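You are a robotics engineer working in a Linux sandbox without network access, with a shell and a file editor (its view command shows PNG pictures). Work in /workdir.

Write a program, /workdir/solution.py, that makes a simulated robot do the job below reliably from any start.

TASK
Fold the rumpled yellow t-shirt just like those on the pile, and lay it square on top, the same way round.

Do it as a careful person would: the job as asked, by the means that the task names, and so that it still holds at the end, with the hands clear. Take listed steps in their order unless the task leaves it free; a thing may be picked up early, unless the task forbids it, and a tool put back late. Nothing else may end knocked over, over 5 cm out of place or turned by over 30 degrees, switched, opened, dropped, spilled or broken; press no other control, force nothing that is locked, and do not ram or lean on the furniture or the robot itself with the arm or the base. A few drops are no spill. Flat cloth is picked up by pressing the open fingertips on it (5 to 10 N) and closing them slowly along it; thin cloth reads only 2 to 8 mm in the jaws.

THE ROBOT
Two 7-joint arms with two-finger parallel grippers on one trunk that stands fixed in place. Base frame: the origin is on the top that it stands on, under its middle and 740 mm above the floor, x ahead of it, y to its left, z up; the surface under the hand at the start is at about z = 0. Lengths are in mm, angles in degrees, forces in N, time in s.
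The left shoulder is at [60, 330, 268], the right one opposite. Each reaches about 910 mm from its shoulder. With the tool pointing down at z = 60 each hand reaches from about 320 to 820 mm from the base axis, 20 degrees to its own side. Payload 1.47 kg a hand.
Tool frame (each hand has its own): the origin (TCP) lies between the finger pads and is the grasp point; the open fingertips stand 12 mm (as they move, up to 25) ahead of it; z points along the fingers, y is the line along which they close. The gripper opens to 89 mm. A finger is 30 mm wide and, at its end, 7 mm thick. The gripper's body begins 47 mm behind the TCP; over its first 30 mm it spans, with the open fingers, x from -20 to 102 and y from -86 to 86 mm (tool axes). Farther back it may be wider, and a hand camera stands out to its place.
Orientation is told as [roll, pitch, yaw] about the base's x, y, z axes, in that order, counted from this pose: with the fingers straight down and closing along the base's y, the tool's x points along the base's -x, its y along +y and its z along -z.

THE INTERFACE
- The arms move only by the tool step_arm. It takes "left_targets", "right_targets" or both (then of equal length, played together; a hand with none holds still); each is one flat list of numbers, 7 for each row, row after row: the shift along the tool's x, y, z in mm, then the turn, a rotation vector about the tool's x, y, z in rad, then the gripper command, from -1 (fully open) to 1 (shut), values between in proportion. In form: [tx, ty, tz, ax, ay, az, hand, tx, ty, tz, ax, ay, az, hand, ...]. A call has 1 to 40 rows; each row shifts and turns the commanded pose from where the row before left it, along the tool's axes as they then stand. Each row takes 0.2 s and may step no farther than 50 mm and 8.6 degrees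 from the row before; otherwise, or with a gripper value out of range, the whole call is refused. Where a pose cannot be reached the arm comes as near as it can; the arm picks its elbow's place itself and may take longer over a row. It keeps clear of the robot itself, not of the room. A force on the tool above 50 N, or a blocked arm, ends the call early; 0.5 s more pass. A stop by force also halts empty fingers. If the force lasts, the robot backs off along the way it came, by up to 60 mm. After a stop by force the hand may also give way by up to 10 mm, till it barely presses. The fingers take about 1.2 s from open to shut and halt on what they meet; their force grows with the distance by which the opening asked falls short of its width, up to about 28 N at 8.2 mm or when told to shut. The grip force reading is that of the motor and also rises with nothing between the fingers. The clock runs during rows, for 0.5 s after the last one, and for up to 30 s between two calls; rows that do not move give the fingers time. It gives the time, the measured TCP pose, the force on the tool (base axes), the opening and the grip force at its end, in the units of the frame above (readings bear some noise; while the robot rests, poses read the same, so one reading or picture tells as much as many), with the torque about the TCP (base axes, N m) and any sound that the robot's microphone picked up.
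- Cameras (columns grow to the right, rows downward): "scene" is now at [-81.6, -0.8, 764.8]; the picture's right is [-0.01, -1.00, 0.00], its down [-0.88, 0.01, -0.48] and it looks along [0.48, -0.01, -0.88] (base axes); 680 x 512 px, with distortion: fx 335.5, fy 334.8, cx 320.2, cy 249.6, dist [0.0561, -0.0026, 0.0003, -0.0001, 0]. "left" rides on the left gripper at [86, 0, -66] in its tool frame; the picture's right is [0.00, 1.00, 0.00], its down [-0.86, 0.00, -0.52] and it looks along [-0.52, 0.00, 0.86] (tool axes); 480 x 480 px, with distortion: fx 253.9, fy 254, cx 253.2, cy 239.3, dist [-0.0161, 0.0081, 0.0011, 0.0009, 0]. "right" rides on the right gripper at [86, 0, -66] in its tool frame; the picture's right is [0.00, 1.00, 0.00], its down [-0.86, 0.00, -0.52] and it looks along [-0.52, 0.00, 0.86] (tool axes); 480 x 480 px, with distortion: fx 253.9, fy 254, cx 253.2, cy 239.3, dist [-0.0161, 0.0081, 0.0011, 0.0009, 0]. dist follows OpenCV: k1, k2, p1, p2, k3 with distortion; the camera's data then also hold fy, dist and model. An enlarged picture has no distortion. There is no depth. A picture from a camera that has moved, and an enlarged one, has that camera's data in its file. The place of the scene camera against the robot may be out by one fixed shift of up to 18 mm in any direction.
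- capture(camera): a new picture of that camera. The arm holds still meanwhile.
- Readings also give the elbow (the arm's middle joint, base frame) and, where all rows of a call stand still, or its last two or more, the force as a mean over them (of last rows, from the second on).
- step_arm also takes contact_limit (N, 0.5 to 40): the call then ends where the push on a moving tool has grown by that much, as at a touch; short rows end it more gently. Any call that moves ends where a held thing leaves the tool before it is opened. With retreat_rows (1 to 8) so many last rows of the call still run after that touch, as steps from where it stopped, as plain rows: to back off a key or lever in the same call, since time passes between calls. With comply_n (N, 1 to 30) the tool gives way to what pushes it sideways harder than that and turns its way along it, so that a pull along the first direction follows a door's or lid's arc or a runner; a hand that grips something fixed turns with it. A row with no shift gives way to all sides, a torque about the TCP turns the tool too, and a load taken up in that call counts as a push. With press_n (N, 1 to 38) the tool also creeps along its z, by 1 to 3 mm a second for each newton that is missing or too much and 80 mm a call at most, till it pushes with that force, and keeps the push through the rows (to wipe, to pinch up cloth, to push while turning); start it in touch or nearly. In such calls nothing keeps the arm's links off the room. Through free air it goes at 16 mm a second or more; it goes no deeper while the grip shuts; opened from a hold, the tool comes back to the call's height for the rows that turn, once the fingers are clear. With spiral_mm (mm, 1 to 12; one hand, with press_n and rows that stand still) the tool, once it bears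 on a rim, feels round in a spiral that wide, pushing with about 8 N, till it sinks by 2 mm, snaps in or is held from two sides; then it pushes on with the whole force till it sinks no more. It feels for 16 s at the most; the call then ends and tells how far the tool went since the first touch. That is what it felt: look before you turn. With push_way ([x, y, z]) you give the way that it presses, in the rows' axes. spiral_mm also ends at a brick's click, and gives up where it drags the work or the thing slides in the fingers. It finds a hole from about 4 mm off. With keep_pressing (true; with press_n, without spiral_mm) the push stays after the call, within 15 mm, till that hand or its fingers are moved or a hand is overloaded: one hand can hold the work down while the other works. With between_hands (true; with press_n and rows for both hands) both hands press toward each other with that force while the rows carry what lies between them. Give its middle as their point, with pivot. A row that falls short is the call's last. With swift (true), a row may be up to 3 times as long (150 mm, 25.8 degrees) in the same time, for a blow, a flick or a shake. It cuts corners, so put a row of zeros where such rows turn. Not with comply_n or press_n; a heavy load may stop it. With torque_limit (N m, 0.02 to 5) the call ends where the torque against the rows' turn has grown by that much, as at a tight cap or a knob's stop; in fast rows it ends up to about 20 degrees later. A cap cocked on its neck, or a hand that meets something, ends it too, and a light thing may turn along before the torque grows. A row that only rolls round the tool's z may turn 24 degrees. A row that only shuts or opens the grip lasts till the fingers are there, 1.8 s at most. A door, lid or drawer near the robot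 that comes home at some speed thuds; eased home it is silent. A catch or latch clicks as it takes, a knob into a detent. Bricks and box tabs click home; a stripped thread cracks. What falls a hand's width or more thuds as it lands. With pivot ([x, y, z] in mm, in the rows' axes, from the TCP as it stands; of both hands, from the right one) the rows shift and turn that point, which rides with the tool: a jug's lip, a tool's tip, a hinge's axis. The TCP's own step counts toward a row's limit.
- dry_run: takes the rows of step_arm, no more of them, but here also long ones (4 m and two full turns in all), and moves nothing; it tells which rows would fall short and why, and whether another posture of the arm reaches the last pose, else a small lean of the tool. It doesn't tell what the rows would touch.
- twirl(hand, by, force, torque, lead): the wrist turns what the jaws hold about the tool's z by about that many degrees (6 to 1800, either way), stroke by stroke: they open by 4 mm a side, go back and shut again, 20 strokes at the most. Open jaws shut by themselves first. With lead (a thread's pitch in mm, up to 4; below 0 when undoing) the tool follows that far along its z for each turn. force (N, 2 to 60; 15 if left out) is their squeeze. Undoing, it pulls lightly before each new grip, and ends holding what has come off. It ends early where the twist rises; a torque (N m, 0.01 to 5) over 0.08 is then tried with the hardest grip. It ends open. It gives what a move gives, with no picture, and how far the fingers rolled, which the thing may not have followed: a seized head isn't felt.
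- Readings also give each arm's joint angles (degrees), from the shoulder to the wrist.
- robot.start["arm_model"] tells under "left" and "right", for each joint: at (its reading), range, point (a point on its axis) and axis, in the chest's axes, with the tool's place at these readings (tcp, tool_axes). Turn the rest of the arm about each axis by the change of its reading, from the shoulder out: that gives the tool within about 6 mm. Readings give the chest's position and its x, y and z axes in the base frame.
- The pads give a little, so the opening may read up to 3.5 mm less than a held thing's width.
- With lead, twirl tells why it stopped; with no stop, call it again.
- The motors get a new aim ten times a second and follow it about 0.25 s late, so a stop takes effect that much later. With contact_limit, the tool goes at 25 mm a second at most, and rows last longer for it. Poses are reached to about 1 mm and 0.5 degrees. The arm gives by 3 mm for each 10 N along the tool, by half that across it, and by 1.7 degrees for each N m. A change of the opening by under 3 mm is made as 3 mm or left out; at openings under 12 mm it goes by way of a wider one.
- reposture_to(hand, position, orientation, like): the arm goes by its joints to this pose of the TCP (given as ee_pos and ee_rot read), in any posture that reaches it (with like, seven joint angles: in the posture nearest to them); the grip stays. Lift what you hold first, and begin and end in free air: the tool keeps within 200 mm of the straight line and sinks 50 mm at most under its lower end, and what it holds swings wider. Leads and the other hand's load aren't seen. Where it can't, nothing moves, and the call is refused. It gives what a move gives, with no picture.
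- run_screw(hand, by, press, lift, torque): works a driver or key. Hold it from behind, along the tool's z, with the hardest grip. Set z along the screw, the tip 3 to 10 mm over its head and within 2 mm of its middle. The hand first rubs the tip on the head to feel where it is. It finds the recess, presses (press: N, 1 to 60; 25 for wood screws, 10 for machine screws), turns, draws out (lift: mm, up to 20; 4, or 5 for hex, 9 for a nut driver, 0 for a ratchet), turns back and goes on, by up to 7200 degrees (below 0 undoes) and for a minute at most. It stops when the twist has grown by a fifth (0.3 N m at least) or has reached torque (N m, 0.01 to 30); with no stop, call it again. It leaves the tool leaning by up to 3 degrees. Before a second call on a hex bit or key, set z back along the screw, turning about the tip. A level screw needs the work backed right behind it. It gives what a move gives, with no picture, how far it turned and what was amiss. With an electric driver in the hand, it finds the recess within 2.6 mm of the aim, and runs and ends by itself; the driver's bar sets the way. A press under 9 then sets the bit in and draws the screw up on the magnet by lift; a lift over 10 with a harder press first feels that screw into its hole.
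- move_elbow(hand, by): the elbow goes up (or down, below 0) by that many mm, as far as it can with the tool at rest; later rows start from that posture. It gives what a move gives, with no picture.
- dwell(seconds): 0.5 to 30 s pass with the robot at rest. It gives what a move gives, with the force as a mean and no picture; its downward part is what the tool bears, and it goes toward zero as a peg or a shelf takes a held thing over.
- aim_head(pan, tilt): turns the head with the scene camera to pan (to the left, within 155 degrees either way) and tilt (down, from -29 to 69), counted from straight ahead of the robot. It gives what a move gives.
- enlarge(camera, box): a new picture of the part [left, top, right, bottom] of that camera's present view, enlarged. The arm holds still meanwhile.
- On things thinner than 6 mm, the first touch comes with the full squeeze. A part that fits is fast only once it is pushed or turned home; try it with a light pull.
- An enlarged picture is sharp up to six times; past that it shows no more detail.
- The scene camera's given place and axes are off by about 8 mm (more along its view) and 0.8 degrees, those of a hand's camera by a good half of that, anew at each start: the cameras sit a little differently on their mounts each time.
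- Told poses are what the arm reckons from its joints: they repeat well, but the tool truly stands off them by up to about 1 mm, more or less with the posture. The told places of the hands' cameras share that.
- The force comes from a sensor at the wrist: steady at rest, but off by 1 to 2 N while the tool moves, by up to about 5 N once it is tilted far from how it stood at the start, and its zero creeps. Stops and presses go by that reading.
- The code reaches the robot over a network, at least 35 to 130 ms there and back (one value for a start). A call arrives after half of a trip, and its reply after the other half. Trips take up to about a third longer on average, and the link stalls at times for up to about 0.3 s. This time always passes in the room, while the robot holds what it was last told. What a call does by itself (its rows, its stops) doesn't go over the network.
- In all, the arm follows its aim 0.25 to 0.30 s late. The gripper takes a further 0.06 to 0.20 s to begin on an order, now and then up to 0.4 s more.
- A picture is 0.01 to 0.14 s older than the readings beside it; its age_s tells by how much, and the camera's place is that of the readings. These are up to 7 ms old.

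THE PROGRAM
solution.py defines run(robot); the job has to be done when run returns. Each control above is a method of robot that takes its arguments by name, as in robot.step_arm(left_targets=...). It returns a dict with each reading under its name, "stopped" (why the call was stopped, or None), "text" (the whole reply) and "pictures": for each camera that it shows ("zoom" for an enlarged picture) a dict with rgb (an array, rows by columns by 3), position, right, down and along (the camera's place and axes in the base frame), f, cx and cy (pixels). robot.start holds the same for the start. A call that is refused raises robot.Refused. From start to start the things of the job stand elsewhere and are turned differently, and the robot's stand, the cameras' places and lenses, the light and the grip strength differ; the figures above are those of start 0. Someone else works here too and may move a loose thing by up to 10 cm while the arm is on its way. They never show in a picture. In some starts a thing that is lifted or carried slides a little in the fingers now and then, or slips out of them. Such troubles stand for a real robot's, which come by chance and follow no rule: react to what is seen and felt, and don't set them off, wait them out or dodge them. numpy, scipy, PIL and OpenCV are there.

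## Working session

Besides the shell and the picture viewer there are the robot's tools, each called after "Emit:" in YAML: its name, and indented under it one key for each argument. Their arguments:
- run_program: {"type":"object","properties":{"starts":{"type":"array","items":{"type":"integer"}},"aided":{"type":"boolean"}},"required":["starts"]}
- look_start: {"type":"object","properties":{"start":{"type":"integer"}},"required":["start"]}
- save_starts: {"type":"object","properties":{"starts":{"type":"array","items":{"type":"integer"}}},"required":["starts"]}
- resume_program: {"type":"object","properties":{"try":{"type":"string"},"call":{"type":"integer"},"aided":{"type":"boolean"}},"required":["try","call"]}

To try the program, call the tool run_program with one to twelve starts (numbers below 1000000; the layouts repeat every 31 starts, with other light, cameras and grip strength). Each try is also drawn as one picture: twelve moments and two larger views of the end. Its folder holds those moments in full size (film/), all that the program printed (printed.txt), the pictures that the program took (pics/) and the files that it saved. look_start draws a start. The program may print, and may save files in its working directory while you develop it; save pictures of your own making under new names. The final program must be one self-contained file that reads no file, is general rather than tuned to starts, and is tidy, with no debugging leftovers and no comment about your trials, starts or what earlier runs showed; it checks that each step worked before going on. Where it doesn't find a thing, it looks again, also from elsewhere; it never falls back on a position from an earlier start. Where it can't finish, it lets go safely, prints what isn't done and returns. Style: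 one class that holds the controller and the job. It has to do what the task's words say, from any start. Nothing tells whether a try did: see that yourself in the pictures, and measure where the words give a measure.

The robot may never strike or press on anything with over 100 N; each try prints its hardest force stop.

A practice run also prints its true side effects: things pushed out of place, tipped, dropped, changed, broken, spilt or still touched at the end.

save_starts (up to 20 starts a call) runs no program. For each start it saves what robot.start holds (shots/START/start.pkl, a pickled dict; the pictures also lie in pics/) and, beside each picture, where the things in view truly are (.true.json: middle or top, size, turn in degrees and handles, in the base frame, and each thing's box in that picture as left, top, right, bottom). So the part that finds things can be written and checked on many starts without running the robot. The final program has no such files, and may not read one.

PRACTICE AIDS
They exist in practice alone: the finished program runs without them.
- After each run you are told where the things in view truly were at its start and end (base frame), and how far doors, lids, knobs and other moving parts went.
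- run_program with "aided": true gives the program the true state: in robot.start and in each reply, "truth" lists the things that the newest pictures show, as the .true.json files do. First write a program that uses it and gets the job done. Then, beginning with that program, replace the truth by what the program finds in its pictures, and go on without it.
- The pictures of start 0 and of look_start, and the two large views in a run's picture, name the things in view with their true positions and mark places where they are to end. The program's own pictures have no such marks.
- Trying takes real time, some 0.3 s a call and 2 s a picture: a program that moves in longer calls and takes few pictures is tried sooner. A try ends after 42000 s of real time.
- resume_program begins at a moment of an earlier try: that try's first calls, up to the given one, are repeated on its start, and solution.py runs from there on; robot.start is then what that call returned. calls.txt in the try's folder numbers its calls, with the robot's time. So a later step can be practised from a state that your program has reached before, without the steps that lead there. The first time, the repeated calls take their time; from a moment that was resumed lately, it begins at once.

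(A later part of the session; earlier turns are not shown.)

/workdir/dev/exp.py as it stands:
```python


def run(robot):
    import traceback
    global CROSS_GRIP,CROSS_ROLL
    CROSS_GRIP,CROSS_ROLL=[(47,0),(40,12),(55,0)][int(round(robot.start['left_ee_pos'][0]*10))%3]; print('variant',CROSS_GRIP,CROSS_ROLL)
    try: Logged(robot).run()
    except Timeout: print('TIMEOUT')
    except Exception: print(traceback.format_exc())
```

```bash
cd /workdir/dev; cat job.py | head -520
```

```text
    def edges(self, cloth, shirt, stations):
        """The cloth's edges at each distance along a frame: the left one under 1, the right one under -1."""
        across = np.arange(-500, 501.0)
        points = np.stack(np.meshgrid(stations, across, indexing="ij"), -1)
        inside = self.lookup(cloth, placed(points, shirt[:2], shirt[2])) > 0.5
        return {1: across[::-1][inside[:, ::-1].argmax(1)] * inside.any(1), -1: across[inside.argmax(1)] * inside.any(1)}

    def ends(self, cloth, shirt, offsets):
        """The cloth's ends at each distance to the left of a frame: the far one under 1, the near one under -1."""
        return self.edges(cloth, shirt - [0, 0, 90], -np.asarray(offsets))

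    def daisy_place(self, daisy, shirt, height):
        """Where on the shirt its daisy shows, if it lies at that height; None unless most of it does."""
        if daisy.sum() * CELL ** 2 < 0.75 * DAISY_AREA:
            return None
        return local(self.shadow(at_height(self.grid[daisy].mean(0), 4.0), height), shirt[:2], shirt[2])

    def hem_corner(self, cloth, shirt, side):
        """The tip and direction of the cloth's corner at one end of the hem."""
        points = local(self.outline(cloth), shirt[:2], shirt[2])
        score = points @ unit(135 * side) - 2 * np.maximum(length(points - SHIRT_SIDE[0] * side) - 70, 0)
        return placed(points[score > score.max() - 3].mean(0), shirt[:2], shirt[2]), shirt[2] + 135 * side

    def sleeve(self, cloth, shirt, side):
        """The tip and direction of the outermost cloth that can be pinched on one side, at the sleeves' level."""
        places = self.grid[self.inside_by(cloth) > 20]
        points = local(places, shirt[:2], shirt[2])
        score = (side * points[:, 1] - 0.02 * (points[:, 0] - SLEEVE) ** 2
                 - 4 * np.maximum(55 - self.lookup(self.from_pile, places), 0))
        direction = shirt[2] + 90 * side
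        return places[score.argmax()] + 20 * unit(direction), direction

    def free_tips(self, cloth):
        """The tips of the cloth that are in plain sight and away from the hands."""
        hidden = self.hidden()
        return [tip for tip in self.tips(cloth) if not self.lookup(hidden, tip[0] + 10 * unit(tip[1]))
                and all(length(tip[0] - self.pose[hand][:2]) > 70 for hand in HANDS if self.holds(hand))]

    def find_hem(self, cloth, holder=None):
        """Seek a straight edge of the hem's length between free square corners, else between one and the holder.

        Returns the corner (tip, direction) that each hand has to take for both to hold the hem, or None.
        """
        depth, hidden = self.inside_by(cloth), self.hidden()
        square = [tip[:2] for tip in self.free_tips(cloth) if tip[2] < 120]
        free = [(a[0], b[0], 308, dict(zip(HANDS, sorted((a, b), key=lambda tip: -tip[0][1]))))
                for a, b in itertools.combinations(square, 2)]
        held = [(tip[0], self.pose[holder][:2], 284, {OTHER[holder]: tip}) for tip in square if holder]

        def flaw(edge):
            a, b, expected, corners = edge
            between = np.linspace(a, b, 21)[2:-2]
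            astray = np.abs(self.lookup(depth, between)) * (self.lookup(hidden, between) < 0.5)
            skew = max(abs(abs(wrap(direction - bearing(a + b - 2 * tip))) - 133) for tip, direction in corners.values())
            flaws = np.array([abs(length(b - a) - expected) / 32, astray.max() / 17, skew / 23])
            self.note("hem?", a, b.round(), flaws.round(2))
            return 0.8 * flaws.max() + 0.2 * flaws.mean()

        for edges in (free, held):
            least, best = min(((flaw(edge), edge[3]) for edge in edges), key=lambda pair: pair[0], default=(1, None))
            if least < 1:
                return best
        return None

    def look(self, around):
        """Masks of the shirt and its daisy, from an enlarged picture that takes in the given points of the table."""
        picture = self.zoom(at_height(self.hull(around)[:, None] + 90 * unit(np.arange(0, 360, 45)), 0.0))
        cloth, daisy = self.see_shirt(picture)
        self.note("look", picture)
        if cloth.sum() * CELL ** 2 < 12000:
            raise Lost("the shirt is not where it was laid")
        return cloth, daisy

    def search(self, find):
        """What find(picture) gives; where that is None, it is tried with the head and the empty hands turned aside."""
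        found = find(self.capture())
        if found is None:
            for pan, y in ((-25, 160), (25, 160), (0, 560)):
                self.move({hand: self.goal(hand, [340, y * SIDE[hand]]) for hand in HANDS}, 80)
                found = find(self.aim(pan))
                if found is not None:
                    break
            self.move({hand: self.parked(hand) for hand in HANDS}, 80)
            self.aim(0)
        return found

    def see_heap(self, picture):
        """The mask of the shirt, wherever on the table it lies, or None."""
        cloth, _ = self.see_shirt(picture)
        return self.look(self.grid[cloth])[0] if cloth.sum() * CELL ** 2 > 14000 else None

    def see_pile(self, picture):
        rough = self.find_pile(picture, PILE_TOP)
        if rough is None:
            return None
        picture = self.zoom(at_height(rough[:2] + 200 * unit(np.arange(0, 360, 45)), PILE_TOP))
        self.note("pile picture", picture)
        return self.find_pile(picture, PILE_TOP)

    def locate_pile(self):
        """Find the pile, also after it has been moved, and map the room round it."""
        pile = self.search(self.see_pile)
        if pile is None:
            raise GiveUp("the pile is not in sight") if self.pile is None else Lost("the pile is covered")
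        self.pile = pile
        self.map_room()

    def watch_pile(self):
        """Follow the pile if someone has moved it."""
        picture = self.capture()
        rough = self.find_pile(picture, PILE_TOP)
        if rough is not None and length(rough[:2] - self.pile[:2]) > 25:
            pile = self.see_pile(picture)
            if pile is not None:
                self.pile = pile
                self.map_room()

    # -------------------------------------------------------------- planning
    # A frame is [x, y, direction]. Cloth that is laid out trails from the frame's origin along its
    # direction. Its way is 1 if the left hand is on the frame's left, else -1.

    def map_room(self):
        """Maps of how much room there is for cloth and for each hand, on the table and high above it."""
        self.from_pile = -self.inside_by(self.fill(placed(FOLDED_OUTLINE * PILE_SIZE, self.pile[:2], self.pile[2])))
        from_post = length(self.grid - [30, 0])
        radius = {hand: length(self.grid - SHOULDER[hand]) for hand in HANDS}
        self.clear = np.minimum.reduce([self.from_pile - 20, from_post - 70, radius["left"] - 80, radius["right"] - 80,
                                        self.grid[..., 0] - 60])
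        self.room = np.minimum.reduce([self.clear, self.table + 5, -self.inside_by(self.pile_shadow(4.0, 10))])
        for hand in HANDS:
            self.aloft[hand] = np.minimum.reduce([radius[OTHER[hand]] - 210, from_post - 135, radius[hand] - 165,
                                                  0.6 * (790 - radius[hand]), self.grid[..., 0] - 100])
            self.ease[hand] = np.minimum.reduce([self.aloft[hand], self.from_pile - 55, self.table - 15])
        self.way = min((1, -1), key=lambda way: max(
            length(placed([0, 50 * way * SIDE[hand]], self.pile[:2], self.pile[2]) - SHOULDER[hand]) for hand in HANDS))
        self.stage = self.place_to_drape(480, 280, 1)

    @staticmethod
    def arms_apart(points):
        """How far apart the arms are, seen from above, with the hands at these points; negative if they cross."""
        gaps, crossed = [], True
        for hand in HANDS:
            reach = points[hand] - SHOULDER[hand]
            other = local(points[OTHER[hand]], SHOULDER[hand], bearing(reach))
            gaps.append(np.hypot(np.maximum(other[..., 0] - length(reach), 0), other[..., 1]))
            crossed = crossed & (SIDE[hand] * other[..., 1] > 0)
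        return np.minimum(*gaps) * np.where(crossed, -1, 1)

    def best_place(self, liked, turns, margins):
        """The frame, facing liked plus one of the turns, that leaves the most room; and what its lack of room costs.

        margins(at, apart) lists the margins. at(map, points) is the map's least value at points of the
        frame, and apart(points) is the room between the arms with each hand at its point.
        """
        origins = self.grid[100:420:6, 160:641:6].reshape(-1, 2)
        best = None
        for turn in turns:
            def at(plan, points):
                cells = np.round((placed(points, origins[:, None], liked + turn) - PLAN_CORNER) / CELL).astype(int)
                return plan[tuple(np.clip(cells[..., i], 0, PLAN_SHAPE[i] - 1) for i in (0, 1))].min(-1)

            def apart(points):
                return self.arms_apart({hand: placed(points[hand], origins, liked + turn) for hand in HANDS}) - 110

            values = np.array(margins(at, apart))
            cost = (np.maximum(45 - values, 0) ** 2 + 6 * np.minimum(values, 0) ** 2).sum(0)
            cost += 0.01 * origins[:, 1] ** 2 + 0.5 * turn ** 2
            i = np.argmin(cost)
            if best is None or cost[i] < best[1]:
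                best = np.r_[origins[i], liked + turn], cost[i], values[:, i]
        self.note("place", best[0], round(best[1]), best[2].round())
        return best[:2]

    def place_to_draw(self, hand):
        """Where one hand can drag the hanging shirt out, from the frame's origin along its direction."""
        from_other = length(self.grid - self.parked(OTHER[hand])[:2]) - 190
        return self.best_place(90 * SIDE[hand], np.arange(-60, 61, 15), lambda at, apart: [
            at(self.room, [[x, y] for x in (-30, 100, 200) for y in (-100, 100)]), at(self.clear, [[300, 0]]) + 25,
            at(self.aloft[hand], [[0, 0]]) - 70, at(self.aloft[hand], [[DRAW, 0]]) - 30, at(from_other, [[0, 0]]),
            at(self.ease[OTHER[hand]], [[40, -60], [40, 60]]) - 30, apart({hand: [DRAW, 0], OTHER[hand]: [60, 0]})])[0]

    def place_to_drape(self, width, drop, way):
        """Where the hands can lay the stretched shirt out that way and reach its trailing corners."""
        side = {hand: way * SIDE[hand] * width / 2 for hand in HANDS}
        return self.best_place(90 - 90 * way, np.arange(-40, 41, 10), lambda at, apart: [
            at(self.room, cover([[0, width / 2], [drop, width / 3], [drop, -width / 3], [0, -width / 2]])),
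            *(at(self.ease[hand], [[0, side[hand]]]) - 10 for hand in HANDS),
            *(at(self.ease[hand], [[drop - 20, 0.6 * side[hand]]]) for hand in HANDS),
            *(apart({hand: [0, side[hand]], OTHER[hand]: [drop - 20, 0.45 * side[hand]]}) for hand in HANDS),
            *(at(self.aloft[hand], [[drop + 50, side[hand]]]) + 20 for hand in HANDS)])[0]

    def place_to_swap(self, way):
        """Where, and on what bend, the hem can be put down so that either hand reaches either of its corners."""
        def place(liked):
            def margins(at, apart):
                values = [at(self.room, cover([[0, 150], [130, 150], [130, -150], [0, -150]])),
                          at(self.clear, [[SWAP_RUN - 80, y] for y in (-120, 0, 120)]) + 20]
                for x, line, plan in ((14, 90 * way, self.ease), (14, -90 * way, self.ease),
                                      (SWAP_RUN, 90 * way + bend, self.aloft)):
                    points = {hand: [x, 0] + 145 * SIDE[hand] * unit(line) for hand in HANDS}
                    values += [apart(points), *(at(plan[hand], [points[hand]]) for hand in HANDS)]
                return values

            bend = wrap(90 - liked - 90 * way) / 2
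            return *self.best_place(liked, np.arange(-24, 25, 6), margins), bend

        frame, _, bend = min(place(90), place(-90), key=lambda choice: choice[1])
        return frame, bend

    def place_to_fold(self):
        """Where the shirt can be laid flat and folded, its collar the same way as the pile's."""
        def margins(at, apart):
            values = [at(self.room, cover(SHIRT * [1, 0.9])), at(self.room, SHIRT) + 15,
                      at(self.clear, [[470, t] for t in (-170, 0, 170)]) + 25,
                      at(self.clear, [[s, t] for s in CREASE_ENDS for t in (-195, 195)]) + 10]
            for hand in HANDS:
                side = self.way * SIDE[hand]
                values += [at(self.ease[hand], [[14, 145 * side], [CROSS_CREASE, 57 * side]]),
                           at(self.aloft[hand], [[SHIRT_DROP + 20, 145 * side]]) + 20]
                ends = [{one: [s, SIDE_CREASE * side] for one, s in zip(order, CREASE_ENDS)}
                        for order in (HANDS, HANDS[::-1])]
                values.append(np.maximum(*(np.minimum.reduce([
                    apart(points), *(at(self.ease[one], [[s, t], [s, -0.7 * t]]) for one, (s, t) in points.items())])
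                    for points in ends)))
            return values

        return self.best_place(90 - 90 * self.way, np.arange(-64, 65, 8), margins)[0]

    # -------------------------------------------------------------- handling

    def headings(self, hand, point, direction):
        """The headings at which the jaws close across direction and both fingertips meet the table."""
        arm = bearing(point - SHOULDER[hand])
        lean = length(self.reach_lean(hand, np.r_[point, TIP, 0, 0, 0]))
        slack = np.degrees(np.arcsin(min(1, 5 / max(lean, 1))))
        twists = wrap(direction - arm + np.array([0, 180]))
        twists += np.clip(wrap(2 * twists) / 2, -slack, slack) - wrap(2 * twists) / 2
        return [arm + twist for twist in twists if abs(twist) < TWIST + 12]

    def facing(self, hand, point, direction, start=None):
        """The heading, reached by the shorter turn, at which the held corner points in direction."""
        heading = (self.pose[hand] if start is None else start)[3]
        arm = bearing(np.asarray(point) - SHOULDER[hand])
        return np.clip(heading + wrap(direction - self.outward[hand] - heading), arm - TWIST, arm + TWIST)

    def tip_pose(self, hand, point, height, heading, lean=(0, 0), opening=0):
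        """The pose that brings the fingertips to a point and height."""
        pose = np.r_[point, height + TIP, heading, lean, opening]
        for _ in range(2):
            pose[:3] = np.r_[point, height] - TIP * self.attitude(hand, pose[None])[0].apply([0, 0, 1])
        return pose

    def grip_pose(self, hand, point, heading, lean=(0, 0), level=0):
        """The pose in which the open fingertips stand just over cloth that lies on a level."""
        return self.tip_pose(hand, point, level + 6 + 0.27 * length(lean), heading, lean, PINCH)

    def ranked(self, options):
        """All pairings of the hands' possible paths, as (cost, paths), first those that suit the arms best.

        Each hand's options are (how much it is disliked, path).
        """
        def rated(hand, dislike, path):
            wound = max(abs(self.twist(hand, pose)) for pose in path)
            cost = (dislike + 0.2 * wound + 4 * max(wound - TWIST, 0) + 0.06 * abs(path[0][3] - self.pose[hand][3])
                    + 4 * max(40 - self.lookup(self.aloft[hand], path[0][:2]), 0))
            return cost, path, np.array([self.arm_balls(hand, pose) for pose in path])

        choices = []
        for left, right in itertools.product(*([rated(hand, *option) for option in options.get(hand, [(0, [self.pose[hand]])])]
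                                               for hand in HANDS)):
            gaps = self.clearance(left[2], right[2])
            cost = left[0] + right[0] + max(25 - gaps.min(), 0) + 4 * np.maximum(5 - gaps, 0).sum()
            choices.append((cost, {hand: option[1] for hand, option in zip(HANDS, (left, right)) if hand in options}))
        return sorted(choices, key=lambda choice: choice[0])

    def approach(self, poses):
        """Bring empty hands down to their poses from above."""
        paths = {}
        for hand, pose in poses.items():
            hover = pose[2] + 75
            paths[hand] = [self.clear_of_cloth(hand, hover), self.goal(hand, z=hover, start=pose),
                           self.goal(hand, z=pose[2] + 14, start=pose), pose]
        self.travel(paths, [60, 100, 36, 14])

    def pinch(self, poses):
        """Set the open fingertips on the cloth, press, and close them slowly along it."""
        try:
            self.approach(poses)
        except Lost:
            self.park(list(poses))
            self.approach(poses)
        for _ in range(3):
            rows = {hand: [self.goal(hand, z=self.pose[hand][2] - 0.2 * (i % 2 == 0), opening=share * self.pose[hand][6])
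                           for i, share in enumerate((1, 1, 0.8, 0.6, 0.4, 0.2, 0, 0, 0))] for hand in poses}
            if not self.move(rows, press_n=7):
                break
            for hand in poses:
                self.pose[hand][6] = self.reading[hand + "_gripper_width"]
        for hand in poses:
            self.pose[hand][6] = 0

    def grasp(self, paths):
        """Pinch the cloth where the hands' paths begin."""
        self.pinch({hand: path[0] for hand, path in paths.items()})
        if not all(self.holds(hand) for hand in paths):
            raise Lost("a pinch caught nothing")

    def clear_of_cloth(self, hand, z):
        """The pose at which a hand is at least at height z, and no nearer to its arm's base than is safe there."""
        offset = self.pose[hand][:2] - SHOULDER[hand]
        point = SHOULDER[hand] + offset * max(1, 175 / length(offset))
        return self.goal(hand, point, max(z, self.pose[hand][2]))

    def carry(self, paths, steps=46):
        """A move at whose end these hands still have to hold the shirt."""
        self.travel(paths, steps, 35)
        if not all(self.holds(hand) for hand in paths):
            raise Lost("the shirt slipped out of the fingers")

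    def release(self, hands=HANDS):
        self.move({hand: self.goal(hand, opening=45) for hand in hands})

    def withdraw(self, opening):
        """Open the leaning hands a little and draw them back along their fingers, so that the fold stays put."""
        rise = {hand: opening / 2 * np.sin(np.radians(length(self.pose[hand][4:6]))) for hand in HANDS}
        self.move({hand: [self.goal(hand, z=self.pose[hand][2] + share * rise[hand], opening=opening)
                          for share in (0.5, 1, 1.01)] for hand in HANDS})
        back = {hand: self.pose[hand][:3] - 45 * self.command[hand][1].apply([0, 0, 1]) for hand in HANDS}
        self.move({hand: self.goal(hand, back[hand][:2], back[hand][2]) for hand in HANDS}, 20)
        self.park()

    def park(self, hands=HANDS):
        options = {hand: [] for hand in hands}
        for hand, rise, share in itertools.product(hands, (100, 50), (1, 0.4)):
            lifted = self.clear_of_cloth(hand, min(max(self.pose[hand][2] + rise, 125), 250))
            lifted[4:6] *= share
            options[hand].append((6 - 0.05 * rise - share, np.linspace(lifted, self.parked(hand), 6)))
        paths = self.ranked(options)[0][1]
        self.move({hand: path[[0, -1]] for hand, path in paths.items()}, [50, 110])
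        for hand in hands:
            joints = self.reading[hand + "_joint angles"]
            if max(abs(joints[0]), abs(joints[2])) > 50 or length(self.pose[hand][:3] - self.parked(hand)[:3]) > 30:
                self.set_posture(hand)

    def put_down(self):
        """Lay whatever is held on the free part of the table and take the hands away."""
        holding = [hand for hand in HANDS if self.holds(hand)]
        if any(self.pose[hand][2] > 60 for hand in holding):
            idle = [hand for hand in HANDS if hand not in holding]
            if idle:
                self.release(idle)
                self.park(idle)
            width = np.clip(self.span(), 130, 300) if len(holding) == 2 else 0
            self.move({hand: [self.clear_of_cloth(hand, 330)] + [
                self.goal(hand, placed([x, SIDE[hand] * width / 2], self.stage[:2], self.stage[2]), z)
                for x, z in ((260, max(self.pose[hand][2], 330)), (60, 70))] for hand in holding})
        self.release()
        self.park()

    # ------------------------------------------------------------- spreading

    def take_corners(self, corners, inset=20, level=0):
        """Pinch a corner (tip, direction) with each given hand.

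        The splay, by which the corners point behind the line between the hands, is kept from then on, so that
        the cloth is not twisted. A hand that takes one alone leaves its wrist room for the opposite splay.
        """
        points = {hand: corners[hand][0] if hand in corners else self.pose[hand][:2] for hand in HANDS}
        paired = all(hand in corners or self.holds(hand) for hand in HANDS)
        aside = {hand: wrap(direction - bearing(tip - points[OTHER[hand]])) * paired
                 for hand, (tip, direction) in corners.items()}
        self.splay = np.clip(np.mean([SIDE[hand] * aside[hand] for hand in corners]), -SPLAY, SPLAY)
        splays = (self.splay, -self.splay) if len(corners) == 1 else (self.splay,)
        options = {}
        for hand, (tip, direction) in corners.items():
            turn = wrap(90 * SIDE[hand] - direction + aside[hand]) - aside[hand]
            point = tip - inset * unit(direction)
            options[hand] = [(lean, [self.grip_pose(hand, point, heading, -lean * unit(direction), level)] + [
                self.goal(hand, [450, 150 * SIDE[hand]], 500, heading + turn + SIDE[hand] * splay, (0, 0))
                for splay in splays]) for heading in self.headings(hand, point, direction) for lean in (0, 20)]
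        cost, paths = self.ranked(options)[0]
        self.note("take", {hand: np.round(path[0]).tolist() for hand, path in paths.items()}, round(cost))
        for hand, path in paths.items():
            self.outward[hand] = corners[hand][1] - path[0][3]
        self.pinch({hand: path[0] for hand, path in paths.items()})
        weak = [hand for hand in corners if self.reading[hand + "_gripper_width"] < FIRM_GRIP]
        if weak:
            self.release(weak)
            self.grasp({hand: [self.goal(hand, paths[hand][0][:2] - 14 * unit(corners[hand][1]), start=paths[hand][0])]
                        for hand in weak})

    def take_hem(self, cloth, shirt):
        """Pinch the hem's corners of the laid shirt, each with the hand that has to hold it for the last lay."""
        self.take_corners({hand: self.hem_corner(cloth, shirt, self.way * SIDE[hand]) for hand in HANDS})

    def take_tip(self):
        """Pinch the sharpest tip of the crumpled shirt. Returns the hand that holds it."""
        self.watch_pile()
        cloth = self.see_heap(self.scene) if self.over_pile else self.search(self.see_heap)
        if cloth is None:
            return self.take_off_pile()
        choices = [(angle + 0.5 * max(30 - self.lookup(self.ease[hand], tip), 0) + 0.05 * length(tip - SHOULDER[hand]),
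                    hand, tip, direction) for tip, direction, angle in self.tips(cloth) for hand in HANDS
                   if self.lookup(self.ease[hand], tip) > -45]
        if not choices:
            raise GiveUp("no corner of the shirt is within reach")
        _, hand, tip, direction = min(choices, key=lambda choice: choice[0])
        self.take_corners({hand: (tip, direction)}, 23)
        return hand

    def take_off_pile(self):
        """Pinch the shirt where it has been laid on the pile. Returns the hand that holds it."""
        if not self.over_pile:
            raise GiveUp("the shirt is not in sight")
        tip = placed([92, 0], self.pile[:2], self.pile[2])
        hand = min(HANDS, key=lambda hand: abs(length(tip - SHOULDER[hand]) - 420))
        direction = bearing(tip - SHOULDER[hand])
        self.take_corners({hand: (tip, direction)}, 0, self.pile[3] + FOLDED_HEIGHT + 10)
        return hand

    def draw_out(self, hand):
        """Hang the shirt from one hand, drag its lower end over the table and pinch that with the other."""
        *start, direction = self.place_to_draw(hand)
        top = self.goal(hand, start, 560, self.facing(hand, start, direction), (0, 0))
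        self.carry({hand: [self.clear_of_cloth(hand, 240), top]}, 60)
        self.over_pile = False
        self.carry({hand: [self.goal(hand, placed([x, 0], start, direction), z) for x, z in ((15, 490), (DRAW, 250))]}, 36)
        cloth, _ = self.look(placed([[x, y] for x in (-60, DRAW) for y in (-120, 120)], start, direction))
        tips = self.tips(cloth)
        if not tips:
            raise Lost("the shirt's lower end does not show")
        self.take_corners({OTHER[hand]: min(tips, key=lambda tip: tip[0] @ unit(direction) + 0.3 * tip[2])[:2]}, 23)

    def pair(self, middle, z, line, width, start=None):
        """Poses of both hands, width apart on a line that runs from the right hand to the left."""
        poses = {}
        for hand in HANDS:
            point, last = middle + SIDE[hand] * width / 2 * unit(line), start and start[hand]
            heading = self.facing(hand, point, line - 90 + SIDE[hand] * (90 + self.splay), last)
            poses[hand] = self.goal(hand, point, z, heading, (0, 0))
        return poses

    def span(self):
        return length(self.measured("left")[0] - self.measured("right")[0])

    def swing(self, middle, z, line, width):
        """Poses that take both hands, width apart, to a line in three even stages."""
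        left, right = (self.pose[hand][:3] for hand in HANDS)
        first = np.r_[(left + right)[:2] / 2, max(left[2], right[2], 110), bearing(left - right)]
        last = np.r_[middle, z, 90 + wrap(line - 90)]
        first[3] = 90 + wrap(first[3] - 90)
        stages = []
        for share in (0.33, 0.67, 1):
            x, y, z, line = first + share * (last - first)
            stages.append(self.pair(np.array([x, y]), z, line, width, stages[-1] if stages else None))
        return stages

    def hold_up(self):
        """Lift the shirt by both hands and draw it taut. Returns how far it hangs and the way that lays it face up."""
        middle, line = placed([200, 0], self.stage[:2], self.stage[2]), self.stage[2] + 90
        stages = [{hand: self.clear_of_cloth(hand, 70) for hand in HANDS}]
        stages += self.swing(middle, 520, line, max(self.span() - 15, 230))
        self.carry({hand: [poses[hand] for poses in stages] for hand in HANDS}, [46, 70, 80, 70])
        self.move(self.pair(middle, 520, line, 570), 5, contact_limit=3)
        if not all(self.holds(hand) for hand in HANDS):
            raise Lost("the shirt slipped out of the fingers")
        drop, face_near = self.see_hanging()
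        return drop, -1 if face_near else 1

    def lay(self, frame, way, drop, run, bend=0):
        """Drag the hanging shirt down over the table, from run ahead of the frame's origin back to it.

        The line between the hands starts turned by bend.
        """
        width, line = self.span() - 8, frame[2] + 90 * way
        stages = self.swing(placed([run, 0], frame[:2], frame[2]), max(drop + 70, 380), line + bend, width)
        for x, z in ((run, drop + 20), (170, 180), (35, TIP + 24), (0, TIP + 11)):
            stages.append(self.pair(placed([x, 0], frame[:2], frame[2]), z, line + bend * x / run, width, stages[-1]))
        for poses, hand in itertools.product(stages[:5], HANDS):
            poses[hand][4] = -np.clip(0.16 * (260 - min(pose[0] for pose in poses.values())), 0, 26)
        self.carry({hand: [poses[hand] for poses in stages] for hand in HANDS}, [60, 60, 55, 40, 34, 34, 20])

    def drape(self, way, drop, holder):
        """Lay the stretched shirt out that way and take its hem if that shows, else the tip that trails farthest.

        The holder is a hand that may keep its corner for the hem. Returns the hand that took such a tip, if any.
        """
        drop = np.clip(drop, 240, 450)
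        frame = self.place_to_drape(self.span(), drop - 30, way)
        self.lay(frame, way, drop, drop + 40)
        cloth, _ = self.look(placed([[x, y] for x in (0, 340) for y in (-240, 240)], frame[:2], frame[2]))
        if corners := self.find_hem(cloth, holder):
            self.release(list(corners))
            self.take_corners(corners)
            return None
        tips = self.free_tips(cloth)
        if not tips:
            raise Lost("no corner of the shirt lies free")
        tip = max(tips, key=lambda tip: local(tip[0], frame[:2], frame[2])[0] - 0.7 * tip[2])
        hand = min(HANDS, key=lambda hand: length(tip[0] - self.pose[hand][:2]))
        self.release([hand])
        self.take_corners({hand: tip[:2]}, 23)
        return hand

    def lay_by_hem(self, frame, way, run, bend=0):
        """Lay the shirt out by its hem and let go. Returns its mask and that of its daisy."""
        self.lay(np.r_[placed([14, 0], frame[:2], frame[2]), frame[2]], way, SHIRT_DROP, run, bend)
        self.release()
        self.park()
        self.watch_pile()
        return self.look(placed(SHIRT, frame[:2], frame[2]))

    def swap_hands(self, way):
        """Put the hem down crosswise and hold it up again, each of its corners in the other hand."""
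        frame, bend = self.place_to_swap(way)
        self.take_hem(self.lay_by_hem(frame, way, SWAP_RUN, bend)[0], frame)
        self.hold_up()

    def lay_flat(self):
```

```bash
cd /workdir/dev; sed -n 520,760p job.py; cat log.py; cat core.py job.py log.py exp.py | diff - ../solution.py && echo same
```

```text
    def lay_flat(self):
        """Lay the shirt out by its hem, and again while that helps.

        Returns its mask and frame once it lies flat and face up; else the hands take its sleeves.
        """
        for lays in range(3):
            frame = self.place_to_fold()
            cloth, daisy = self.lay_by_hem(frame, self.way, SHIRT_DROP + 15)
            shirt, matched = self.match_shirt(cloth, frame)
            sides = self.edges(cloth, shirt, np.arange(110.0, 231, 15))
            width = (sides[1] - sides[-1]).min()
            place = self.daisy_place(daisy, shirt, 4.0)
            astray = np.inf if place is None else length(place - [DAISY, 0])
            self.note("flat", shirt.round(), round(matched, 2), width, daisy.sum() * CELL ** 2, place)
            if astray < 16 and matched > 0.78 - 0.04 * lays and width > 292 - 5 * lays:
                return cloth, shirt
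            face_down = daisy.sum() * CELL ** 2 < 0.2 * DAISY_AREA and matched > 0.55
            curled = astray < 36 and width > 250 and (astray < 20 or width < 290)
            if lays == 2 or not (face_down or curled):
                break
            self.take_hem(cloth, shirt)
            self.hold_up()
            if face_down:
                self.swap_hands(-self.way)
        self.take_corners({hand: self.sleeve(cloth, frame, self.way * SIDE[hand]) for hand in HANDS})
        return None

    def spread(self):
        """Change grips until the hands hold the hem, and lay the shirt flat, face up. Returns its mask and frame.

        Each drape runs the other way than the one before, so the corner taken last is not turned over.
        """
        self.draw_out(self.take_tip())
        trail, holder = 1, None
        for _ in range(GRIPS):
            drop, way = self.hold_up()
            if 240 < self.span() < 356 and drop > 380:
                if way != self.way:
                    self.swap_hands(way)
                if flat := self.lay_flat():
                    return flat
                trail, holder, drop = -self.way, None, self.hold_up()[0]
            trail, holder = -trail, self.drape(trail, drop, holder)
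        raise Lost("the shirt does not come to lie flat")

    # --------------------------------------------------------------- folding

    def tuck_side(self, cloth, shirt, side, crease, overshoot):
        """Lift one side by the ends of its crease, swing it under and lay the crease back. Returns the new masks."""
        hem = self.ends(cloth, shirt, crease[0] + [-25, 25])[-1].max()
        shoulder = self.ends(cloth, shirt, crease[1] + [-22, 22])[1].min()
        stations = np.clip([hem + 14, shoulder - 8], [10, 360], [80, CREASE_ENDS[1]])
        ends = placed(np.c_[stations, np.interp(stations, CREASE_ENDS, crease)], shirt[:2], shirt[2])
        inward = -unit(shirt[2] + 90 * side)
        arc = ((30, 30, 0), (157, 157, 0), (70 - overshoot, 58, 0.5), (14 - overshoot, 14, 1))
        choices = []
        for order in (HANDS, HANDS[::-1]):
            options = {}
            for hand, point, stretch in zip(order, ends, (-4, 4)):
                taut = point + stretch * unit(shirt[2])
                options[hand] = [(45 - lean, [self.grip_pose(hand, point, heading)] + [
                    self.tip_pose(hand, taut + x * inward, z, heading, share * lean * inward) for x, z, share in arc])
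                    for heading in self.headings(hand, point, shirt[2]) for lean in (45, 33, 20)]
            choices += self.ranked(options)[:3]
        paths = self.in_reach(sorted(choices, key=lambda choice: choice[0]))
        self.note("tuck", side, stations, crease.round())
        self.grasp(paths)
        self.carry({hand: path[1:] for hand, path in paths.items()}, [30, 30, 22, 22])
        self.withdraw(24)
        return self.look(placed(SHIRT, shirt[:2], shirt[2]))

    def folded_edge(self, cloth, shirt, side):
        """Where a folded side runs at the two ends of its crease."""
        stations = np.arange(70.0, 371, 20)
        edge = self.edges(cloth, shirt, stations)[side]
        line = np.polyfit(stations, edge, 1)
        self.note("edge", side, edge.astype(int).tolist(), np.polyval(line, CREASE_ENDS).round())
        if np.abs(edge - np.polyval(line, stations)).max() > 14 or np.abs(side * edge - 92).max() > 40:
            raise Lost("a side did not go under")
        return np.polyval(line, CREASE_ENDS)

    def tuck_sides(self, cloth, shirt):
        """Fold both sides under. Returns the frame of the strip that is left, at its cross crease, and its width."""
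        cloth, daisy = self.tuck_side(cloth, shirt, 1, np.full(2, SIDE_CREASE), 14)
        left, place = self.folded_edge(cloth, shirt, 1), self.daisy_place(daisy, shirt, 10.0)
        half = SIDE_CREASE if place is None else np.interp(place[0], CREASE_ENDS, left) - place[1]
        cloth, daisy = self.tuck_side(cloth, shirt, -1, left - np.clip(half, 76, 98) - SIDE_CREASE, 4)
        left, right = (self.folded_edge(cloth, shirt, side) for side in (1, -1))
        hem, collar = placed(np.c_[CREASE_ENDS, (left + right) / 2], shirt[:2], shirt[2])
        strip = np.r_[hem, shirt[2] + wrap(bearing(collar - hem) - shirt[2])]
        place = self.daisy_place(daisy, strip, 11.0)
        self.note("strip", strip.round(1), (left - right).round(), round(half), place, daisy.sum() * CELL ** 2,
                  np.percentile(local(self.grid[cloth], hem, strip[2])[:, 0], [0.1, 99.95]).round())
        if place is None or abs(place[1]) > 18 or np.abs(left - right - 180).max() > 24:
            raise Lost("the folded sides did not leave an even strip")
        return np.r_[placed([place[0] - DAISY + CROSS_CREASE, 0], hem, strip[2]), strip[2]], (left - right).mean()

    def stack_paths(self, hand, strip, width):
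        """The options for a hand to lift the strip by its cross crease and draw it, doubled, onto the pile.

        The hand should not roll about the strip's length on the way, or the side beyond it bulges.
        """
        side = self.way * SIDE[hand]
        across = side * (width / 2 - CROSS_GRIP)
        point = placed([0, across], strip[:2], strip[2])
        top = self.pile[3]
        pile = np.r_[self.pile[:2], strip[2] + wrap(self.pile[2] - strip[2])]
        above = np.r_[placed([LANDING[0][0], 0], pile[:2], pile[2]), pile[2]]
        stages = [(strip, 0, 50, 0), (strip, 0, top + 245, 0)]
        stages += [(strip + share * (above - strip), 0, top + 250, 0) for share in (0.33, 0.67, 1)]
        stages += [(pile, x, top + z, share) for x, z, share in LANDING]
        directions = np.array([strip[2]] + [stage[0][2] for stage in stages])
        options = []
        for heading, spread, last in itertools.product(self.headings(hand, point, strip[2] + 90), (2, 12, 20, 28, 36, 44),
                                                       (35, 20, 5, -10, -25)):
            path = [self.grip_pose(hand, point, heading, placed([0, -side * spread], 0, strip[2]))]
            for frame, x, z, share in stages:
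                path.append(self.tip_pose(hand, placed([x, across + 2 * side], frame[:2], frame[2]), z,
                                          heading + frame[2] - strip[2], placed([share * last, -side * (spread + CROSS_ROLL)], 0, frame[2])))
            path = np.array(path)
            tilt, roll = local(path[:, 4:6] + self.reach_lean(hand, path), 0, directions).T
            options.append((2 * np.abs(roll[-len(LANDING):] - roll[0] + side * CROSS_ROLL).max() + 4 * abs(tilt[0]) + abs(spread - 12)
                            + 0.6 * (35 - tilt[-1]) + 0.3 * abs(last - tilt[-1]), path))
        return options

    def in_reach(self, choices):
        """The first of the ranked paths that a dry run finds free, else the very first."""
        for cost, paths in choices[:16]:
            rows = {hand: np.array([self.goal(hand, z=path[0][2] + 75, start=path[0]), *path])
                    for hand, path in paths.items()}
            text = self.robot.dry_run(**{hand + "_targets": self.targets(hand, rows[hand]) for hand in rows})["text"]
            self.note("dry", round(cost), text[:200], {hand: path[-1].round().tolist() for hand, path in paths.items()})
            if "short by" not in text:
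                return paths
        return choices[0][1]

    def stack(self, strip, width):
        """Fold the strip in half by lifting it at its middle, lay it on the pile and see that it lies well."""
        self.locate_pile()
        bare = self.survey(self.pile[3])
        paths = self.in_reach(self.ranked({hand: self.stack_paths(hand, strip, width) for hand in HANDS}))
        self.grasp(paths)
        self.over_pile = True
        self.carry({hand: path[1:7] for hand, path in paths.items()}, [30, 40, 36, 36, 30, 20])
        self.note("carried")
        self.carry({hand: path[7:] for hand, path in paths.items()}, 22)
        self.withdraw(30)
        self.compare(bare, self.survey(self.pile[3] + FOLDED_HEIGHT))

    # -------------------------------------------------------------- checking

    def overlook(self):
        """A picture from a hand's camera held straight over the pile."""
        choices = []
        for hand in HANDS:
            options = []
            for heading in bearing(self.pile[:2] - SHOULDER[hand]) + np.array([0, -50, 50, -95, 95]):
                pose = np.r_[self.pile[:2], 340, heading, 15 * unit(heading), OPEN]
                for _ in range(3):
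                    pose[:3] = np.r_[self.pile[:2], 430] - self.attitude(hand, pose[None])[0].apply(HAND_CAMERA)
                options.append((4 * length(self.reach_lean(hand, pose)), [pose]))
            choices += self.ranked({hand: options})[:1]
        (hand, path), = min(choices, key=lambda choice: choice[0])[1].items()
        self.move({hand: path}, 110)
        picture = self.robot.capture(camera=hand)["pictures"][hand]
        self.note("pile picture", picture)
        self.move({hand: self.parked(hand)}, 110)
        return picture

    def survey(self, height):
        """How far the cloth at that height reaches along each of the pile's four sides, and where its daisy lies."""
        plan = self.resample(self.overlook(), at_height(self.grid, height), np.zeros(6))
        near = (self.from_pile < 90) & (plan.max(-1) > 0)
        yellow, white, heart = self.colours(plan, self.wood_colour(plan, near & (self.from_pile > 30) & (self.table > 60)))
        cloth = self.despeckled(yellow & near)
        daisy = self.largest(self.hugged((white | heart) & near, cloth))
        cloth = self.largest(cv2.dilate(daisy.astype(np.uint8), np.ones((5, 5), np.uint8)).astype(bool) | cloth)
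        sides = self.edges(cloth, self.pile[:3], np.arange(-130.0, 131, 2))
        ends = self.ends(cloth, self.pile[:3], np.arange(-110.0, 111, 2))
        reach = np.array([np.percentile(profile, [60, 99]) for profile in (ends[1], -ends[-1], sides[1], -sides[-1])])
        points = local(self.grid[daisy], self.pile[:2], self.pile[2])
        self.note("survey", reach.round().tolist(), len(points) * CELL ** 2, points.sum(0) / max(len(points), 1))
        return reach, points

    def compare(self, bare, laid):
        """See from the surveys before and after that the shirt lies square on the pile, as neat as those under it."""
        overhang, jut = (laid[0] - bare[0])[:, 1], (laid[0] @ [-1, 1])[1:]
        if len(laid[1]) * CELL ** 2 < 0.8 * DAISY_AREA:
            raise Lost("the shirt's front does not lie smooth on top")
        shift = laid[1].mean(0) - (bare[1].mean(0) if len(bare[1]) else [-DAISY_OFFSET, 0])
        self.note("laid", overhang.round(), jut.round(), shift.round())
        if overhang.max() > 22 or overhang.reshape(2, 2).sum(1).max() > 24 or (np.abs(shift) > [26, 20]).any():
            raise Lost("the shirt does not lie square on the pile")
        if jut.max() > 15:
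            raise Lost("cloth sticks out of the pile")

    # ------------------------------------------------------------------- job

    def prepare(self):
        for hand in HANDS:
            self.set_posture(hand)
        self.aim(0)
        self.calibrate()
        self.move({hand: self.parked(hand) for hand in HANDS}, 110)
        self.find_table(self.capture())
        self.locate_pile()

    def work(self):
        self.prepare()
        for _ in range(ATTEMPTS):
            try:
                self.stack(*self.tuck_sides(*self.spread()))
                return
            except Lost as trouble:
                print(f"Starting over: {trouble}.")
                self.put_down()
            if self.reading["clock"] > LAST_START:
                break
        raise GiveUp("it could not be folded neatly")

    def run(self):
        try:
            self.work()
        except (GiveUp, self.robot.Refused) as reason:
            print(f"The shirt is not folded on the pile: {reason}.")
            if any(self.holds(hand) for hand in self.pose):
                self.put_down()


import time,builtins,pickle
_log=open('log.txt','w')
def print(*a,**k):
    builtins.print(*a,file=_log,**k); _log.flush()
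class Timeout(Exception): pass
class Logged(ShirtFolder):
    shots=0
    limit=240
    def note(s,*w):
        if w[0]=='move':
            L=s.reading
            print(f"t={L['clock']} {w[2] or ''} rows={len(next(iter(w[1].values())))} {'STOP '+L['stopped'][:90] if L['stopped'] else ''}")
            bad=False
            for h,p in w[1].items():
                m=length(s.measured(h)[0]-p[-1][:3]); bad|=m>9 and 'contact_limit' not in w[2]
                print('    ',h[0],np.round(p[-1]).astype(int).tolist(),'at',L[h+'_ee_pos'],'miss',round(m,1),'F',L[h+'_wrist_force'],'w',L[h+'_gripper_width'],L[h+'_finger_force'],'q',np.round(L[h+'_joint angles']).astype(int).tolist())
            T=[x for x in L['text'].split('\n') if x and not x.startswith(('left_','right_','clock','chest','head'))]
            if bad or any('short' in x or 'sound' in x or 'heard' in x for x in T): print('   TEXT',' | '.join(T)[:700])
            if L['clock']>s.limit: raise Timeout()
        elif w[0]=='hem?' and w[3].max()>1.6: pass
        elif w[0]=='zoom': print('zoom')
        elif w[0]=='carried':
            p=(s.pose['left']+s.pose['right'])[:2]/2; s.zoom(at_height(p+170*unit(np.arange(0,360,45)),np.array([40,330]*4)))
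        elif w[0] in('look','pile picture'):
            s.shots+=1; name=f"{'L' if w[0]=='look' else 'P'}{s.shots:02d}"; print('dump',name); s.dump(name,pic=w[1])
        else: print(*w)
    def compare(s,a,b):
        try: super().compare(a,b); print('CHECK OK')
        except Lost as e: print('CHECK FAILED',e); raise Timeout()
    def dump(s,name,**k):
        pickle.dump(dict(k,err=s.camera_error,wood=s.wood,pile=s.pile,pose=dict(s.pose),reading={a:b for a,b in s.reading.items() if a!='pictures'},scene={a:(b if a!='rgb' else b[:,:,:1]*0) for a,b in s.scene.items()},table=s.table.astype('f2')),open(name+'.pkl','wb'))
same
```

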